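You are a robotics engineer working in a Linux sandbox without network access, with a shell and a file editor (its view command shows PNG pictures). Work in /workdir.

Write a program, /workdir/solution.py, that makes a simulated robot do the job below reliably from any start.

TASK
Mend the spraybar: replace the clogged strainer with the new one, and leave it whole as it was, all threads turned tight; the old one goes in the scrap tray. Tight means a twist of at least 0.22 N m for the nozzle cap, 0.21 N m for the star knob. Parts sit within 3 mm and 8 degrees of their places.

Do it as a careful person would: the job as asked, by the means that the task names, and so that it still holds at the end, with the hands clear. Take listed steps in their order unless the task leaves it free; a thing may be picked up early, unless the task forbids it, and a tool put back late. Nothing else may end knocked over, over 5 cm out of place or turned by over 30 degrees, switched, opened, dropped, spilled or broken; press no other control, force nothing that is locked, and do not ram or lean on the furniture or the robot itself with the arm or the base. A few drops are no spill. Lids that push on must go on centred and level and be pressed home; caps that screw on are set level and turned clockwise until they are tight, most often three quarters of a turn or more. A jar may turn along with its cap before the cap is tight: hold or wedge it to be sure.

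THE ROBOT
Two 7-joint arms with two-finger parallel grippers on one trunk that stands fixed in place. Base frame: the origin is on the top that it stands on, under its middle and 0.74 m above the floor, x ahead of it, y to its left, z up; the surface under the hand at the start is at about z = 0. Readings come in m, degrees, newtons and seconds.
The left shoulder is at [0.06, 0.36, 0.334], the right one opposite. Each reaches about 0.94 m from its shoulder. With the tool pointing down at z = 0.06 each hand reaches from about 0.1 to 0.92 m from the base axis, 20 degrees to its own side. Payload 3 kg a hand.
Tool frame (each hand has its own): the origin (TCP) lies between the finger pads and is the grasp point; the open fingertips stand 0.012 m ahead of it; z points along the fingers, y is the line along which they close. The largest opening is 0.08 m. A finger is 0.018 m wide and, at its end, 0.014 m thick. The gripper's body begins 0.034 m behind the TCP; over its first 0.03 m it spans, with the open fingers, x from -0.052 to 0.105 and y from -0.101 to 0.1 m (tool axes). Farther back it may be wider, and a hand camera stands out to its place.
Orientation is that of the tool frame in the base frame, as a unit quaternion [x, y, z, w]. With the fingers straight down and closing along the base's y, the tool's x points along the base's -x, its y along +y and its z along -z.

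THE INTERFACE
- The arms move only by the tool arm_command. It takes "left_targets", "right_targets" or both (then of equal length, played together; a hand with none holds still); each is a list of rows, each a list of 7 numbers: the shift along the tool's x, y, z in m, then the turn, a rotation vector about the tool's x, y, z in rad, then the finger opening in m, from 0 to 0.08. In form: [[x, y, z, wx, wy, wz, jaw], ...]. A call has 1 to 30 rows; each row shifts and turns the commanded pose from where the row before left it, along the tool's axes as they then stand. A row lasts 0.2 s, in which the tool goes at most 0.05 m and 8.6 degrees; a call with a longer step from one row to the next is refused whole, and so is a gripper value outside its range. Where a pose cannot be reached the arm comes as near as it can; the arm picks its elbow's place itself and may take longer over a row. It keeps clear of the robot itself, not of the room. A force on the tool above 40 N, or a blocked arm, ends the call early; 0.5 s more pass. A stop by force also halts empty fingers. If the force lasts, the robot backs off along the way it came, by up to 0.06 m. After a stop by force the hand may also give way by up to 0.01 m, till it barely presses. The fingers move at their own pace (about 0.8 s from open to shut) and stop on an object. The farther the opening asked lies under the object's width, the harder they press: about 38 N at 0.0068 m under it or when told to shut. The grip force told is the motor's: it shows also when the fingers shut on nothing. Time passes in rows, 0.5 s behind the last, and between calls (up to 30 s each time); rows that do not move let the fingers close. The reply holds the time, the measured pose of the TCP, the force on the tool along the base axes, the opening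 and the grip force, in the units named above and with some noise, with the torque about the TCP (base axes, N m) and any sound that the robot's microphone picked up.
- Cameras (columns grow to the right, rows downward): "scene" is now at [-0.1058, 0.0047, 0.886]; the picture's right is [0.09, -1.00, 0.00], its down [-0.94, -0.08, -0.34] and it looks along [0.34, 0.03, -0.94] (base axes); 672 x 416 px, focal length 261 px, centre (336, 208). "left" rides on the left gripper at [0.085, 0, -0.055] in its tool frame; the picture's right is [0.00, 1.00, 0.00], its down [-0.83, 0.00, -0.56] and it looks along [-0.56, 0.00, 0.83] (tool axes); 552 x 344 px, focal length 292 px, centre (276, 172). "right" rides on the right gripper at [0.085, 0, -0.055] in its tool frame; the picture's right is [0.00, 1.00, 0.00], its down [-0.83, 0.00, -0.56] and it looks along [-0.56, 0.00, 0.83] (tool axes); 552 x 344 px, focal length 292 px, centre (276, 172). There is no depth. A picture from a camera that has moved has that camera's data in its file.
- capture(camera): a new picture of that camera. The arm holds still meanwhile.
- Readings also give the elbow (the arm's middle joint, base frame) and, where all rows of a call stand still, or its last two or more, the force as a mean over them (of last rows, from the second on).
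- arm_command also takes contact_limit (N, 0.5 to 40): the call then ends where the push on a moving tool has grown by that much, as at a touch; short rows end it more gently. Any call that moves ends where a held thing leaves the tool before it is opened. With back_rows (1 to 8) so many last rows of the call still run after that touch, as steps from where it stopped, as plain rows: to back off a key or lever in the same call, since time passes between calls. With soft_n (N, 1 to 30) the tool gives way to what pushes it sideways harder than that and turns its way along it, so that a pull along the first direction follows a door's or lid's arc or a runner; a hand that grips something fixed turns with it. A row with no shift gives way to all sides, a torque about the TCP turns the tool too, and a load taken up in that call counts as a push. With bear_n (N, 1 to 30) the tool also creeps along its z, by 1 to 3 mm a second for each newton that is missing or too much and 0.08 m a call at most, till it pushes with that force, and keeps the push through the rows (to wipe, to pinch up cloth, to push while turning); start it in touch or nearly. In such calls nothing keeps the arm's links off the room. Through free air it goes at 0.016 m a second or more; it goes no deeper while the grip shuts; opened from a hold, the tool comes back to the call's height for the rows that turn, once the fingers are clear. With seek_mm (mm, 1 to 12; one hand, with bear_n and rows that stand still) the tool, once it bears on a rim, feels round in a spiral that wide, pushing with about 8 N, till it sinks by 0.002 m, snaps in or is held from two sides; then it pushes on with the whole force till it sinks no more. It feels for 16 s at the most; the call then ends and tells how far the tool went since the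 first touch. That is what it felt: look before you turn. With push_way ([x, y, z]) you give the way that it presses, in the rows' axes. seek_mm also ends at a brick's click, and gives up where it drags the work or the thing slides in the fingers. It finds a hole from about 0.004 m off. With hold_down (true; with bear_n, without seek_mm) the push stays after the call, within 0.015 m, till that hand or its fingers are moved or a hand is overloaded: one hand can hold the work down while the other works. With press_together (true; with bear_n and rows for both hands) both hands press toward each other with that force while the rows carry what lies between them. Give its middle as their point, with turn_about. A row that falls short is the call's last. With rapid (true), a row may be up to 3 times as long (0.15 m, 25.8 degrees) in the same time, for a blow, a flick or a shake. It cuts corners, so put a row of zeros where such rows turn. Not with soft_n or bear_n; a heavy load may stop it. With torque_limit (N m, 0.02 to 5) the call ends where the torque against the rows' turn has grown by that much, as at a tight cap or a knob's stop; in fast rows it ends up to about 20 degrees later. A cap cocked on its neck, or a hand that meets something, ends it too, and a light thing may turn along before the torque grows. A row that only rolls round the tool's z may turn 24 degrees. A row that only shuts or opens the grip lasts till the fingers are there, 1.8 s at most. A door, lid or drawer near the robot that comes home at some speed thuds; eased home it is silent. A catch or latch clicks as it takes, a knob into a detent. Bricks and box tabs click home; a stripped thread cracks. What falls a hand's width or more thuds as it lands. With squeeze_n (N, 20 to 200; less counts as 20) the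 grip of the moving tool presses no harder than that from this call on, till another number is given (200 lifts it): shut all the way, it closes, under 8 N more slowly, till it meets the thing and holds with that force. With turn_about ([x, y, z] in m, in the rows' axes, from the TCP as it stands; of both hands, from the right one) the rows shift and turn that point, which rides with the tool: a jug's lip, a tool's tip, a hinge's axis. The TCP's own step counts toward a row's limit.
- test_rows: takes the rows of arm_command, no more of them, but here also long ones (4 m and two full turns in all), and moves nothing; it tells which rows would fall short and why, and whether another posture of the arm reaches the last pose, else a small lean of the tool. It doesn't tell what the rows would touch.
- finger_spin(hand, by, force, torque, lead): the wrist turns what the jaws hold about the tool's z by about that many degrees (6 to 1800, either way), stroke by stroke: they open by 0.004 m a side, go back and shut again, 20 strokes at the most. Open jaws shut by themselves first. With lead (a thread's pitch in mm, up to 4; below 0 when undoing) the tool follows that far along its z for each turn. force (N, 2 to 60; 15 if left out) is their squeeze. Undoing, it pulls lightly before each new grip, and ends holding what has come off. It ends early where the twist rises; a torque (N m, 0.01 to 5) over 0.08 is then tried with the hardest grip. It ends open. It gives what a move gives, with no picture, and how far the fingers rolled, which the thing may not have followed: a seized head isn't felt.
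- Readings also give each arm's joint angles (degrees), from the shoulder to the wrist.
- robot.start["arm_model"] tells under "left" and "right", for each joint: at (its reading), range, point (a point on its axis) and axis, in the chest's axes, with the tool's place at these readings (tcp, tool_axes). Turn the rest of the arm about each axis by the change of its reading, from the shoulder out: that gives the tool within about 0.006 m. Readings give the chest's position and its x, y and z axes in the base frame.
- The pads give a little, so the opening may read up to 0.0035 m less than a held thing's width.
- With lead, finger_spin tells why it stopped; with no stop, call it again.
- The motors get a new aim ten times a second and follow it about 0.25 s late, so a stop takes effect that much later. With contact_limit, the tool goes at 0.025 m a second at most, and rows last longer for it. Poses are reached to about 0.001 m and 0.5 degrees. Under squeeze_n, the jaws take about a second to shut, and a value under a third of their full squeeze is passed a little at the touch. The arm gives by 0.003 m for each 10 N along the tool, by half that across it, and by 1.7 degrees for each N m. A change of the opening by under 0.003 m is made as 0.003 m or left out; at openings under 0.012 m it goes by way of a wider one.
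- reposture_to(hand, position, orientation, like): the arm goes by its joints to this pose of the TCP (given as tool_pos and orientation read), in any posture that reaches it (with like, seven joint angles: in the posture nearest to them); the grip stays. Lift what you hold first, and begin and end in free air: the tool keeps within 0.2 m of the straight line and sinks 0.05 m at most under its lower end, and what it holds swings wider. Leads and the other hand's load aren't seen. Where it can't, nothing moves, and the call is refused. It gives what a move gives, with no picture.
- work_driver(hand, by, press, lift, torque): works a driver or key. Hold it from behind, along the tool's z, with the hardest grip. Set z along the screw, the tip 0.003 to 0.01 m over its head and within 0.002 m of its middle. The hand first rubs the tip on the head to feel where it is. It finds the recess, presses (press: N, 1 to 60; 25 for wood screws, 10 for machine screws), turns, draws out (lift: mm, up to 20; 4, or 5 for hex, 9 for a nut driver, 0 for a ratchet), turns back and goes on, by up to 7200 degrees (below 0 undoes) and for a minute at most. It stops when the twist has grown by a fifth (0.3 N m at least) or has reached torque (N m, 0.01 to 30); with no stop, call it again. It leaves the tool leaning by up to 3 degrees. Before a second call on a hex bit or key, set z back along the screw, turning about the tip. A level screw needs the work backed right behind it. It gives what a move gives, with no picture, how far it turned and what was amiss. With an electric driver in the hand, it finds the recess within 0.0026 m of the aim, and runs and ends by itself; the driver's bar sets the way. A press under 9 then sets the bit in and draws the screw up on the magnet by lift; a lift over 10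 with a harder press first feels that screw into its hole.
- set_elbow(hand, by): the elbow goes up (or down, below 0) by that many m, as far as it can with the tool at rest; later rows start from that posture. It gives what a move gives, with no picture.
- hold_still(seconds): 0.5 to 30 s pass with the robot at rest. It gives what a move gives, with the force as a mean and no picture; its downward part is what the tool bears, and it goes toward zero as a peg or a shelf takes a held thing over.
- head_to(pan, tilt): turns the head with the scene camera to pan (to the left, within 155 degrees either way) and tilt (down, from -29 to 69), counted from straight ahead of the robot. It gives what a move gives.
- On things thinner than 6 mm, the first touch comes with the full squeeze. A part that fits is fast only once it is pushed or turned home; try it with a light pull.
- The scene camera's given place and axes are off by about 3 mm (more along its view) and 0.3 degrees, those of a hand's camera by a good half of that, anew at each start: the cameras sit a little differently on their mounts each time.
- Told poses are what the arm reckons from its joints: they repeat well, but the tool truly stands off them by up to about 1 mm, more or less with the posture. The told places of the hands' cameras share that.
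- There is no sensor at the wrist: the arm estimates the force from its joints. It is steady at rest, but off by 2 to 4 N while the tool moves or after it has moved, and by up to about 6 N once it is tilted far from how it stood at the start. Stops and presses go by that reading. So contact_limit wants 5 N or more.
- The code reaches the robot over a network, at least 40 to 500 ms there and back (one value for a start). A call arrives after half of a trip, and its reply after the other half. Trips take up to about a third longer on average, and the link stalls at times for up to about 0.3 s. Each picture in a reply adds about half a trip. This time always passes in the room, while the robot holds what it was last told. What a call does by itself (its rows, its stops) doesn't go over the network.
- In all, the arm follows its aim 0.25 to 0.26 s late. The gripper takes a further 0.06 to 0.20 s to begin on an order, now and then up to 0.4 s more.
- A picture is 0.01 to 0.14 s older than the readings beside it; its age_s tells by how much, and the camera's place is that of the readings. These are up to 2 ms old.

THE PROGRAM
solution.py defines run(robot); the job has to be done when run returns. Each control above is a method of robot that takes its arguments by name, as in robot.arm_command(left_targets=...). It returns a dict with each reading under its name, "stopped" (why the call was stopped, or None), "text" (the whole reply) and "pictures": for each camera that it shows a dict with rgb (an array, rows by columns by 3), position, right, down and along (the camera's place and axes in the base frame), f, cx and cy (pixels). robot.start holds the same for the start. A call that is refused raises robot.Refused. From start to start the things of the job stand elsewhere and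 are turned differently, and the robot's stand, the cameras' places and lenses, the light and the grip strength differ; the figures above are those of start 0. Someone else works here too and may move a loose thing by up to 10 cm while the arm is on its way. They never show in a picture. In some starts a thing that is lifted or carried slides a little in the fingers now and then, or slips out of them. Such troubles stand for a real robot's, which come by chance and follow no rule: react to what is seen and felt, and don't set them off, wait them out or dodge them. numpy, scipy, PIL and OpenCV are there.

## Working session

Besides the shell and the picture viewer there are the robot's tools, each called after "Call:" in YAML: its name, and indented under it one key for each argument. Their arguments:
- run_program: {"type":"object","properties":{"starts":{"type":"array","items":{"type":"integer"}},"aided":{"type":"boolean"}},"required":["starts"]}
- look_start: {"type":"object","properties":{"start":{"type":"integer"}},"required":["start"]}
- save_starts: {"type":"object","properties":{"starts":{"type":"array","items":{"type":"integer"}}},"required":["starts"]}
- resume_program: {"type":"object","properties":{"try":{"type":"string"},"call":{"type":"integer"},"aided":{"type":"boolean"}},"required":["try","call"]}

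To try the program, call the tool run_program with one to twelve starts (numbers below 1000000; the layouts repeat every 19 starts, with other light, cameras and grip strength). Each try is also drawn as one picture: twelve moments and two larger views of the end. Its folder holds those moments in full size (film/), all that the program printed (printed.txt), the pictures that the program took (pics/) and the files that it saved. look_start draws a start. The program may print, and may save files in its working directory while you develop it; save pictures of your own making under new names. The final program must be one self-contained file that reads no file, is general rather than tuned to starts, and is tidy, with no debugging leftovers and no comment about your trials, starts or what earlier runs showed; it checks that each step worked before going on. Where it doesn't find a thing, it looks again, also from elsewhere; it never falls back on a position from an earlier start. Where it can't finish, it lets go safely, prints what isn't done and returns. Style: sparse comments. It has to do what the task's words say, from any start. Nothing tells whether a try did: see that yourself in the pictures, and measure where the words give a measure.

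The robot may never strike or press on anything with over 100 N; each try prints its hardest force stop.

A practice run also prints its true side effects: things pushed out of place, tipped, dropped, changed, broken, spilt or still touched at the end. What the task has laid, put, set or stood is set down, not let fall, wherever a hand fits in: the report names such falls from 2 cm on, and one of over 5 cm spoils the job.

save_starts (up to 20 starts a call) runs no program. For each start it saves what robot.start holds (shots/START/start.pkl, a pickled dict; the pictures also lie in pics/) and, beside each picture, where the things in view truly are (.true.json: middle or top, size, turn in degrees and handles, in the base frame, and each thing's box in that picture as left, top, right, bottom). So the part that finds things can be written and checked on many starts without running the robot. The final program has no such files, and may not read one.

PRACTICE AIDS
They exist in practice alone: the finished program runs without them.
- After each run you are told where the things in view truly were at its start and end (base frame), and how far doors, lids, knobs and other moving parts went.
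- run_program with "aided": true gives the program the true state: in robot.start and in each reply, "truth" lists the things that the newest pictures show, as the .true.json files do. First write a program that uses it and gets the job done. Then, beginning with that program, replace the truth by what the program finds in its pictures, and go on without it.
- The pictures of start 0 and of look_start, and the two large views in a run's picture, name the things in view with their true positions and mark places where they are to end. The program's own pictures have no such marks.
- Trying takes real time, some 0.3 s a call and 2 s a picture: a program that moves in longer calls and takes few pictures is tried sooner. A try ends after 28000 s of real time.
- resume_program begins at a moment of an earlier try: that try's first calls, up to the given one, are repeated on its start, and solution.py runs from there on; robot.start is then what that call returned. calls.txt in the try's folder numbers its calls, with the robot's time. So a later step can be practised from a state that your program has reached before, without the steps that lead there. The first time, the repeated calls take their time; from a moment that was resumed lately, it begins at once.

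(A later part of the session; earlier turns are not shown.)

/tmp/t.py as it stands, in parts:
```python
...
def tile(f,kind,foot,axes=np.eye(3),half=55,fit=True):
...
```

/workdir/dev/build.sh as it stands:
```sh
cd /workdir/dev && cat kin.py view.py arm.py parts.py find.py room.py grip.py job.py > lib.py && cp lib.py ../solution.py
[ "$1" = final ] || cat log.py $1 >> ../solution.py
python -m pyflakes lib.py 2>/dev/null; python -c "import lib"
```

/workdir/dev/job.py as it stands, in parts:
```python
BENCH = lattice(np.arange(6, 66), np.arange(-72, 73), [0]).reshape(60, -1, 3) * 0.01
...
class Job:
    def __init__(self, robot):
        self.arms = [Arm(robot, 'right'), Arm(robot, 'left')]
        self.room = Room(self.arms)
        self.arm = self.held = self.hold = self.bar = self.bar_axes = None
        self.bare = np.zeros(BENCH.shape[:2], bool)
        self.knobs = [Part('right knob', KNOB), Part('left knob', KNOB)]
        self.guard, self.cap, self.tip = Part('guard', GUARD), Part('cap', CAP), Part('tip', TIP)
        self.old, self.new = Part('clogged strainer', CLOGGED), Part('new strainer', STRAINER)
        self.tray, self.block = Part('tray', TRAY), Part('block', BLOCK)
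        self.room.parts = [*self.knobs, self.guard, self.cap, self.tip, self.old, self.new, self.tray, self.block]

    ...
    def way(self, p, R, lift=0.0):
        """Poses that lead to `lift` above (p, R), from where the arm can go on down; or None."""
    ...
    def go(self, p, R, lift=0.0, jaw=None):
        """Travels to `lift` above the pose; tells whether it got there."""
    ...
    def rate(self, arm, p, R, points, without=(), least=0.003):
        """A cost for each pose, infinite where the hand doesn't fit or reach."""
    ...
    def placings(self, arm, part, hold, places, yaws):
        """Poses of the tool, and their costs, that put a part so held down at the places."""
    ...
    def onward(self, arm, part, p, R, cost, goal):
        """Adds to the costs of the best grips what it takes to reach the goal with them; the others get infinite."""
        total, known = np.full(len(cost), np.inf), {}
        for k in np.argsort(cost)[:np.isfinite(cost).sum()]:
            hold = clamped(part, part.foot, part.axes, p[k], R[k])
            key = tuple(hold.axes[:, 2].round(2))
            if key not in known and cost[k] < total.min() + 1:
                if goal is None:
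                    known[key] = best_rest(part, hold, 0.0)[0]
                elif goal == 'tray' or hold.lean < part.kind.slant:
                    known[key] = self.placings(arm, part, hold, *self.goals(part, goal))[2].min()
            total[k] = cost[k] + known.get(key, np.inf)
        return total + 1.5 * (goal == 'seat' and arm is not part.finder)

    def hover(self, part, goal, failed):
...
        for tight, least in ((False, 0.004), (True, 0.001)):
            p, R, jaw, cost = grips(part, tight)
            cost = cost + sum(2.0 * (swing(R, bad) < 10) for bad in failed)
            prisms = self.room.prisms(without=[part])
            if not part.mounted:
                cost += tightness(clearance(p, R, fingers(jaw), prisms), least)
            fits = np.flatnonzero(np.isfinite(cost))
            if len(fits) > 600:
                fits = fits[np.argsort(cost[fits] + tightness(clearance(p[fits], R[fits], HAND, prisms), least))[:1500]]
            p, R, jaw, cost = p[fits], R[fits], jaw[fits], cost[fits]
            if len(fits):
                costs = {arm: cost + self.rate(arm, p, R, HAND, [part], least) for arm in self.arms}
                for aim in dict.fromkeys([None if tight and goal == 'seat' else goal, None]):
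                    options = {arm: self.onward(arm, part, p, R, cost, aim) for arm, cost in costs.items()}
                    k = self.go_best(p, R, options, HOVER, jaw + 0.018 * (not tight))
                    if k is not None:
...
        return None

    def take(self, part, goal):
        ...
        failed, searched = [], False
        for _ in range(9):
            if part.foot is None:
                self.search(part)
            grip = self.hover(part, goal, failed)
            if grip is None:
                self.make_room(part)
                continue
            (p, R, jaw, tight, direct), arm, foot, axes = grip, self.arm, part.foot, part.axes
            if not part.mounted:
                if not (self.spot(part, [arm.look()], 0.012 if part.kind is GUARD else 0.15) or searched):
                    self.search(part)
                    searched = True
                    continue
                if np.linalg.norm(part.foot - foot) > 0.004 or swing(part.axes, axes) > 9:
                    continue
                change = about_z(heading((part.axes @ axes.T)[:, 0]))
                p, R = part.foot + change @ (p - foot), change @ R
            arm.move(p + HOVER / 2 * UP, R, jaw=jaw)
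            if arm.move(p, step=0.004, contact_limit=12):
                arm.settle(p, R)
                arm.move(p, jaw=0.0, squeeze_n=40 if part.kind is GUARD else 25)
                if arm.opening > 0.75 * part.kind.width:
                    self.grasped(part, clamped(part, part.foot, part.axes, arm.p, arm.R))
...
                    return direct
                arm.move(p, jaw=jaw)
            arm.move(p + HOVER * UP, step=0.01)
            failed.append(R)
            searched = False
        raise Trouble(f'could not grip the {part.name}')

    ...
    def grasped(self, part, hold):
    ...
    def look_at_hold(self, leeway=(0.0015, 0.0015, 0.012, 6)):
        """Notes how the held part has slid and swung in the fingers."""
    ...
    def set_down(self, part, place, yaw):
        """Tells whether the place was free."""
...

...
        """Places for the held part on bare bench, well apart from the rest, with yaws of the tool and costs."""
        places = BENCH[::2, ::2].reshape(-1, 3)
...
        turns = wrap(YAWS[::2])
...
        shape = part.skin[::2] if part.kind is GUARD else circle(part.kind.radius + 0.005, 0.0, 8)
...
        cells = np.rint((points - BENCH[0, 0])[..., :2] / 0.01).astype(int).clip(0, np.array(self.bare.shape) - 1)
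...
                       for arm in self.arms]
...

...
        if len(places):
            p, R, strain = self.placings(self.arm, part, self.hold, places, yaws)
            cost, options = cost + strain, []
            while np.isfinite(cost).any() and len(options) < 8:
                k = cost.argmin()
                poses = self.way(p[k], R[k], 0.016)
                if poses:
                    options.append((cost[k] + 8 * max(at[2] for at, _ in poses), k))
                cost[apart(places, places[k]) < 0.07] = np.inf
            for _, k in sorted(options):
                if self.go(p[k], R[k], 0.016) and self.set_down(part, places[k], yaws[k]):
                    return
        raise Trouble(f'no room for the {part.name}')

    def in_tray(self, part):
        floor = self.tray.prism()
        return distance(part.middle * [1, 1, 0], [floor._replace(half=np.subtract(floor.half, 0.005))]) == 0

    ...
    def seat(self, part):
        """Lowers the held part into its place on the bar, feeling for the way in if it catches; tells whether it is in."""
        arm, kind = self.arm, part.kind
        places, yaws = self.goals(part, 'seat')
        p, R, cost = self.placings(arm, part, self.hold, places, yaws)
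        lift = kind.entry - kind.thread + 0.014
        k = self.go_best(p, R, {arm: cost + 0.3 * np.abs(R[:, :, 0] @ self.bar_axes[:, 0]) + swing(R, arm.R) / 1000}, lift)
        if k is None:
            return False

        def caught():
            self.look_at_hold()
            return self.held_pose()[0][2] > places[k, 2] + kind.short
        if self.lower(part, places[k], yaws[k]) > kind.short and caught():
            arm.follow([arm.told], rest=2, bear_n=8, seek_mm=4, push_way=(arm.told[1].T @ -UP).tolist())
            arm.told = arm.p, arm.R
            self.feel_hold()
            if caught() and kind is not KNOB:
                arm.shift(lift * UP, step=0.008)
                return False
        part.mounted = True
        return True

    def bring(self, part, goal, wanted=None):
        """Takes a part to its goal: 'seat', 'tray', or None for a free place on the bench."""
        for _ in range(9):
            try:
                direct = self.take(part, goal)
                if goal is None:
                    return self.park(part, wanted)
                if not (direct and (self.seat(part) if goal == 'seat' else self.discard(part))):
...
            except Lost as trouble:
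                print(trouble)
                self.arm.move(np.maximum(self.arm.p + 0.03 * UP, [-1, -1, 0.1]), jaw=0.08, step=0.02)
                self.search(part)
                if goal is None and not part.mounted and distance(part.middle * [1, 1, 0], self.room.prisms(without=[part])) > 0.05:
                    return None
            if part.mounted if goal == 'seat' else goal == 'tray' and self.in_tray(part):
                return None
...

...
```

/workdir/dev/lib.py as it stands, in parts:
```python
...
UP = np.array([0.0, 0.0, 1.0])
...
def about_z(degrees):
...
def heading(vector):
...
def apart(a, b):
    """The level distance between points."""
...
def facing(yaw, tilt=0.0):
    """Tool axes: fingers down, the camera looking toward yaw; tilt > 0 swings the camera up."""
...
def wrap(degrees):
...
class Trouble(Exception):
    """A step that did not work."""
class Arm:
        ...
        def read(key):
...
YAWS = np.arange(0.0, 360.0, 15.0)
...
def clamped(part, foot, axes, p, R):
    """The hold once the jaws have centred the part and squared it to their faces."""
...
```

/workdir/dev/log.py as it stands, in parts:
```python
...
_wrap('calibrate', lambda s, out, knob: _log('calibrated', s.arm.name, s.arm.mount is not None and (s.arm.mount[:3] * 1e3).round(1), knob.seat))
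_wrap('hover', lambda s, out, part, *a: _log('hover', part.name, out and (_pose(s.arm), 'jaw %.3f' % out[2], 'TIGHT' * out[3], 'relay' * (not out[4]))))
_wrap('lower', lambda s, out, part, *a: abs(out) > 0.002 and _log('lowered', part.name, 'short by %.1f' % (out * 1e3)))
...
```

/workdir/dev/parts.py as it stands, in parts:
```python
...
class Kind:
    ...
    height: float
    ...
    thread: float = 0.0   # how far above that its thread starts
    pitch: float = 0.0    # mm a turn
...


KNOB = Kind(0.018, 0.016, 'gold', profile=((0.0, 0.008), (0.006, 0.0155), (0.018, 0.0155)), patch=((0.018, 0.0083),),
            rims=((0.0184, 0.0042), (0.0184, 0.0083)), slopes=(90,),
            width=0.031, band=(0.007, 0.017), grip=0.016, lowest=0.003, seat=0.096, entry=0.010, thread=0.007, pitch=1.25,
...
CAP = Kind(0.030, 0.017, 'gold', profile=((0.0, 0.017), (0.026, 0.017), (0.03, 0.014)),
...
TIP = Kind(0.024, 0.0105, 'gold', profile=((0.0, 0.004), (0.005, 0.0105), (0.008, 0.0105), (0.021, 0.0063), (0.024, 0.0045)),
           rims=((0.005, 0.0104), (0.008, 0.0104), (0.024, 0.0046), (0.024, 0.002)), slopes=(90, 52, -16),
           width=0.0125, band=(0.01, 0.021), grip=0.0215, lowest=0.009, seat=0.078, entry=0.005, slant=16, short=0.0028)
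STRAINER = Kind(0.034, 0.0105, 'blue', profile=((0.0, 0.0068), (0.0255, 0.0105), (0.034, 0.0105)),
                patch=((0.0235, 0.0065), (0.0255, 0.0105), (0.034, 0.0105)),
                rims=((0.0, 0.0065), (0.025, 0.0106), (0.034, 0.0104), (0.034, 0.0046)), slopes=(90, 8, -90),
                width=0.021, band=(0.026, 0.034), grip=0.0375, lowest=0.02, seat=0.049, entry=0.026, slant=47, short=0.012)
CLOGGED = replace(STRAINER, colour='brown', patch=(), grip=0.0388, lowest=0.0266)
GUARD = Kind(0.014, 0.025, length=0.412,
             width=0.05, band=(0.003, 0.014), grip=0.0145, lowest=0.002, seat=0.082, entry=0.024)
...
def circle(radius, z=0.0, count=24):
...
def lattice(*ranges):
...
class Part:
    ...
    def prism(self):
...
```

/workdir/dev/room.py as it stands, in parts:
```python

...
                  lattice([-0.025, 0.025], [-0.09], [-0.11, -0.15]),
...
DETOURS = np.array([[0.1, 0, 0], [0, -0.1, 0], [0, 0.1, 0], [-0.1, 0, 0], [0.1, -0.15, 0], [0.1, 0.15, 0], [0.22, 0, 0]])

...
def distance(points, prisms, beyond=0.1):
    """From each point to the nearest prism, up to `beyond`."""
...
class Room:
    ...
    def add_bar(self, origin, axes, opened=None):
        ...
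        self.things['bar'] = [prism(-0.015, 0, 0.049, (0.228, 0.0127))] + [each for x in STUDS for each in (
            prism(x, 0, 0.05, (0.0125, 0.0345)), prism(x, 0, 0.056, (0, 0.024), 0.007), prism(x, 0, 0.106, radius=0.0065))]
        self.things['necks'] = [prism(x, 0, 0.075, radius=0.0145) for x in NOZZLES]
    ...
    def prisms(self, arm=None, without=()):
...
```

```bash
cd /workdir/dev; python - <<'E'
s=open('room.py').read()
a=s.index("def shell("); b=s.index("DETOURS =")
s=s[:a]+'''# Points on the gripper's body, its connector, the camera with its strut, and the wrist, in the tool's frame.
ACROSS, BACK = np.linspace(-0.102, 0.102, 22), [-0.049, -0.065, -0.08, -0.095]
HAND = np.vstack([lattice(np.linspace(-0.016, 0.016, 4), ACROSS, [-0.034]),
                  lattice([-0.0235, 0.0235], ACROSS, BACK),
                  lattice([-0.01, 0.01], ACROSS[[0, -1]], BACK),
                  lattice([-0.033, -0.044, -0.054], np.linspace(-0.02, 0.02, 5), BACK),
                  lattice([-0.03, 0.03, 0.04, 0.049], [0.0], [-0.041]),
                  lattice([0.082, 0.093, 0.105], [-0.012, 0, 0.012], [-0.049]),
                  lattice(np.linspace(0.035, 0.112, 7), np.linspace(-0.02, 0.02, 4), [-0.066, -0.09]),
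                  lattice([-0.025, 0.025], [-0.09], [-0.11, -0.15]),
                  *(circle(0.048, z, 12) for z in (-0.1, -0.13, -0.16, -0.2))])
'''+s[b:]
s=s.replace("prism(x, 0, 0.106, radius=0.008)","prism(x, 0, 0.106, radius=0.0065)")
open('room.py','w').write(s)

s=open('parts.py').read()
s=s.replace("""    pitch: float = 0.0    # mm a turn
""","""    pitch: float = 0.0    # mm a turn
    slant: float = 2.0    # degrees that the tool may lean from its axis while it is put in place
    short: float = 0.004  # how far above its seat, or the start of its thread, it counts as entered
""")
s=s.replace("entry=0.010, thread=0.007, pitch=1.25)","entry=0.010, thread=0.007, pitch=1.25,\n            short=0.002)")
s=s.replace("seat=0.078, entry=0.005)","seat=0.078, entry=0.005, slant=16, short=0.0028)")
s=s.replace("seat=0.049, entry=0.026)","seat=0.049, entry=0.026, slant=47, short=0.012)")
open('parts.py','w').write(s)

s=open('job.py').read()
s=s.replace("hold.lean < (2 if part.kind.thread else 16)","hold.lean < part.kind.slant")
s=s.replace("""        allowed = {STRAINER: 0.012, TIP: 0.0028, KNOB: 0.002}.get(kind, 0.004)

""","""
""")
s=s.replace("places[k, 2] + allowed","places[k, 2] + kind.short").replace("yaws[k]) > allowed and","yaws[k]) > kind.short and")
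s=s.replace('''        """Goes over the part; gives the pose and opening for a grip, and whether that grip will do for the goal."""''',
'''        """Goes over the part; gives the pose and opening for a grip, whether it is tight, and whether it will do for the goal."""''')
s=s.replace("return p[k], R[k], jaw[k], aim == goal","return p[k], R[k], jaw[k], tight, aim == goal")
s=s.replace("(p, R, jaw, direct), arm","(p, R, jaw, tight, direct), arm")
s=s.replace("""                    self.grasped(part, clamped(part, part.foot, part.axes, arm.p, arm.R))
                    return direct
""","""                    self.grasped(part, clamped(part, part.foot, part.axes, arm.p, arm.R))
                    if tight or not part.standing:
                        self.look_at_hold((0.003, 0.0015, 0.005, 12))
                    return direct
""")
s=s.replace("""        if hold.lean > 2:
            self.look_at_hold([0.003, 0.0015, 0.006, 12])
""","")
a=s.index("    def free_places("); b=s.index("    def in_tray(")
s=s[:a]+'''    def free_places(self, part, wanted, relay):
        """Places for the held part on bare bench, well apart from the rest, with yaws of the tool and costs."""
        places = BENCH[::2, ::2].reshape(-1, 3)
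        places = places[np.abs(apart(places, self.arm.chain.shoulder) - 0.5) < 0.27]
        turns = wrap(YAWS[::2])
        yaws = heading([self.arm.R[1, 1], -self.arm.R[0, 1]]) + turns
        shape = part.skin[::2] if part.kind is GUARD else circle(part.kind.radius + 0.005, 0.0, 8)
        points = places[:, None, None] + shape @ about_z(yaws).transpose(0, 2, 1)
        cells = np.rint((points - BENCH[0, 0])[..., :2] / 0.01).astype(int).clip(0, np.array(self.bare.shape) - 1)
        room = distance(points, self.room.prisms(without=[part]), 0.07).min(2)
        loose = [other for other in self.room.parts if other is not part and other.foot is not None and not other.mounted]
        good = self.bare[cells[..., 0], cells[..., 1]].all(2) & (room > 0.02)
        for other in loose:
            good &= distance(points, [other.prism()]).min(2) > (0.09 if other in (self.new, wanted) else 0.04)
        cost = 6 * apart(places, self.arm.p if relay else part.seat)[:, None] + 14 * (0.07 - room)
        cost = np.where(good, cost + np.abs(turns) / (60 if part.kind is GUARD else 600), np.inf)
        best = np.argsort(cost.min(1))[:min(good.any(1).sum(), 220)]
        places, yaws, cost = np.repeat(places[best], len(yaws), 0), np.tile(yaws, len(best)), cost[best]
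        if relay and len(best):
            regrips = [self.rate(arm, places + part.kind.grip * UP, facing(yaws), HAND, [part], 0.006) + 0.5 * (arm is not part.finder)
                       for arm in self.arms]
            cost += np.min(regrips, 0).reshape(cost.shape).min(1, keepdims=True)
        return places, yaws, cost.ravel()

    def park(self, part, wanted=None, relay=False):
        """Puts the held part down on the bench, away from the wanted one; in a relay, where a better grip can be had."""
        places, yaws, cost = self.free_places(part, wanted, relay)
        if len(places):
            p, R, strain = self.placings(self.arm, part, self.hold, places, yaws)
            cost, options = cost + strain, []
            while np.isfinite(cost).any() and len(options) < 8:
                k = cost.argmin()
                poses = self.way(p[k], R[k], 0.016)
                if poses:
                    options.append((cost[k] + 8 * max(at[2] for at, _ in poses), k))
                cost[apart(places, places[k]) < 0.07] = np.inf
            for _, k in sorted(options):
                if self.go(p[k], R[k], 0.016) and self.set_down(part, places[k], yaws[k]):
                    return
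        raise Trouble(f'no room for the {part.name}')

'''+s[b:]
s=s.replace("self.park(part, shared=True)","self.park(part, relay=True)")
open('job.py','w').write(s)
s=open('log.py').read()
s=s.replace("'jaw %.3f' % out[2], out[3])","'jaw %.3f' % out[2], 'TIGHT' * out[3], 'relay' * (not out[4]))")
open('log.py','w').write(s)
E
sh build.sh; export OMP_NUM_THREADS=1; (python fake.py 1 0 1 2 3 4 5 6 7 8 9 > /tmp/o1 2>&1 & python fake.py 1 10 11 12 13 14 15 16 17 18 > /tmp/o2 2>&1; wait); cat /tmp/o1 /tmp/o2 | sed 's/new strainer //; s/ q\[.*//' | cut -c1-200
```

```text
layout 0
   take r [0.206 0.363 0.037] y180 t-27 r0
   put  r [0.214 0.045 0.084] y180 t-27 r0
     (fake: IK fails at [ 0.21  -0.1    0.176] )
   rows 891 cpu 11 top {'right': 0.14, 'left ': 0.17, 'guard': 0.27, 'cap': 0.14, 'tip': 0.12, 'clogg': 0.16, 'new s': 0.16}
layout 1
   take r [0.238 0.431 0.037] y150 t-15 r0
   put  r [0.312 0.145 0.084] y180 t-15 r0
   rows 811 cpu 8 top {'right': 0.14, 'left ': 0.14, 'guard': 0.14, 'cap': 0.14, 'tip': 0.12, 'clogg': 0.17, 'new s': 0.16}
layout 2
   take r [0.267 0.467 0.037] y60 t-21 r0
   put  r [0.309 0.143 0.084] y60 t-21 r0
   rows 808 cpu 9 top {'right': 0.14, 'left ': 0.14, 'guard': 0.3, 'cap': 0.14, 'tip': 0.12, 'clogg': 0.15, 'new s': 0.16}
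layout 3
   take r [0.11  0.194 0.037] y150 t-15 r0
   put  r [0.212 0.095 0.084] y-180 t-15 r0
   rows 807 cpu 8 top {'right': 0.14, 'left ': 0.14, 'guard': 0.3, 'cap': 0.14, 'tip': 0.12, 'clogg': 0.16, 'new s': 0.13}
layout 4
   take r [0.21  0.078 0.038] y15 t-0 r0
   put  r [0.31  0.145 0.085] y-0 t-0 r0
   rows 728 cpu 7 top {'right': 0.14, 'left ': 0.14, 'guard': 0.14, 'cap': 0.14, 'tip': 0.12, 'clogg': 0.15, 'new s': 0.13}
layout 5
   take r [0.19  0.309 0.037] y127 t-15 r23
   put  r [0.313 0.355 0.036] y37 t-16 r-0
   take r [0.32  0.36  0.036] y120 t-0 r0
   put  r [0.21  0.095 0.085] y180 t-1 r-0
   rows 885 cpu 14 top {'right': 0.14, 'left ': 0.14, 'guard': 0.27, 'cap': 0.14, 'tip': 0.12, 'clogg': 0.16, 'new s': 0.14}
layout 6
   take r [0.244 0.282 0.037] y15 t-8 r0
   put  r [0.309 0.145 0.084] y0 t-8 r0
   rows 867 cpu 10 top {'right': 0.14, 'left ': 0.14, 'guard': 0.14, 'cap': 0.14, 'tip': 0.12, 'clogg': 0.15, 'new s': 0.14}
layout 7
   take r [0.333 0.275 0.038] y165 t0 r-0
   put  r [0.26  0.145 0.085] y-180 t0 r0
   rows 823 cpu 8 top {'right': 0.14, 'left ': 0.14, 'guard': 0.14, 'cap': 0.14, 'tip': 0.12, 'clogg': 0.16, 'new s': 0.13}
layout 8
   take r [0.37  0.382 0.037] y180 t8 r-0
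   put  r [0.309 0.195 0.084] y180 t8 r-0
   rows 702 cpu 7 top {'right': 0.14, 'left ': 0.14, 'guard': 0.14, 'cap': 0.14, 'tip': 0.12, 'clogg': 0.14, 'new s': 0.14}
layout 9
   take r [0.32  0.233 0.037] y180 t-21 r-0
   put  r [0.263 0.145 0.084] y180 t-21 r-0
   rows 884 cpu 8 top {'right': 0.14, 'left ': 0.14, 'guard': 0.14, 'cap': 0.14, 'tip': 0.12, 'clogg': 0.16, 'new s': 0.13}
layout 10
   take r [0.216 0.264 0.034] y-170 t8 r-0
   put  r [0.174 0.202 0.032] y160 t8 r-0
   take r [0.179 0.2   0.035] y165 t8 r-0
   put  r [0.259 0.145 0.084] y180 t8 r0
   rows 821 cpu 10 top {'right': 0.14, 'left ': 0.14, 'guard': 0.14, 'cap': 0.14, 'tip': 0.12, 'clogg': 0.16, 'new s': 0.13}
layout 11
   take l [0.253 0.362 0.017] y20 t45 r0
   put  l [0.305 0.399 0.036] y170 t-37 r0
   take r [0.3   0.4   0.036] y122 t0 r0
   put  r [0.26  0.145 0.085] y180 t-0 r0
   rows 979 cpu 16 top {'right': 0.14, 'left ': 0.14, 'guard': 0.3, 'cap': 0.14, 'tip': 0.12, 'clogg': 0.16, 'new s': 0.16}
layout 12
   take r [0.27  0.108 0.037] y180 t-0 r-0
   put  r [0.21  0.095 0.084] y180 t-0 r-0
   rows 810 cpu 10 top {'right': 0.14, 'left ': 0.14, 'guard': 0.17, 'cap': 0.14, 'tip': 0.12, 'clogg': 0.16, 'new s': 0.13}
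layout 13
   take l [0.35  0.386 0.037] y-90 t-27 r-0
   put  l [0.314 0.195 0.084] y180 t-27 r0
   rows 769 cpu 7 top {'right': 0.14, 'left ': 0.14, 'guard': 0.14, 'cap': 0.14, 'tip': 0.12, 'clogg': 0.14, 'new s': 0.14}
layout 14
   take r [0.111 0.251 0.035] y115 t-35 r-0
   put  r [0.327 0.283 0.033] y-155 t-35 r0
   take r [0.32  0.28  0.036] y30 t0 r-0
   put  r [0.21  0.045 0.085] y0 t0 r-0
   rows 920 cpu 12 top {'right': 0.14, 'left ': 0.14, 'guard': 0.18, 'cap': 0.14, 'tip': 0.12, 'clogg': 0.16, 'new s': 0.14}
layout 15
   take r [0.403 0.206 0.037] y-165 t-0 r-0
   put  r [0.31  0.195 0.085] y-180 t-0 r-0
   rows 749 cpu 7 top {'right': 0.14, 'left ': 0.14, 'guard': 0.14, 'cap': 0.14, 'tip': 0.12, 'clogg': 0.14, 'new s': 0.13}
layout 16
   take r [0.197 0.191 0.037] y-0 t-8 r-0
   put  r [0.259 0.045 0.084] y-0 t-8 r-0
   rows 784 cpu 9 top {'right': 0.14, 'left ': 0.14, 'guard': 0.21, 'cap': 0.14, 'tip': 0.12, 'clogg': 0.16, 'new s': 0.16}
layout 17
   take r [0.365 0.01  0.037] y15 t25 r-0
   put  r [0.313 0.095 0.084] y-0 t25 r0
   rows 820 cpu 8 top {'right': 0.14, 'left ': 0.14, 'guard': 0.21, 'cap': 0.14, 'tip': 0.12, 'clogg': 0.16, 'new s': 0.13}
layout 18
   take l [0.156 0.494 0.035] y60 t45 r0
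   put  l [0.266 0.245 0.082] y0 t45 r-0
   rows 901 cpu 9 top {'right': 0.14, 'left ': 0.14, 'guard': 0.14, 'cap': 0.14, 'tip': 0.12, 'clogg': 0.14, 'new s': 0.16}
```

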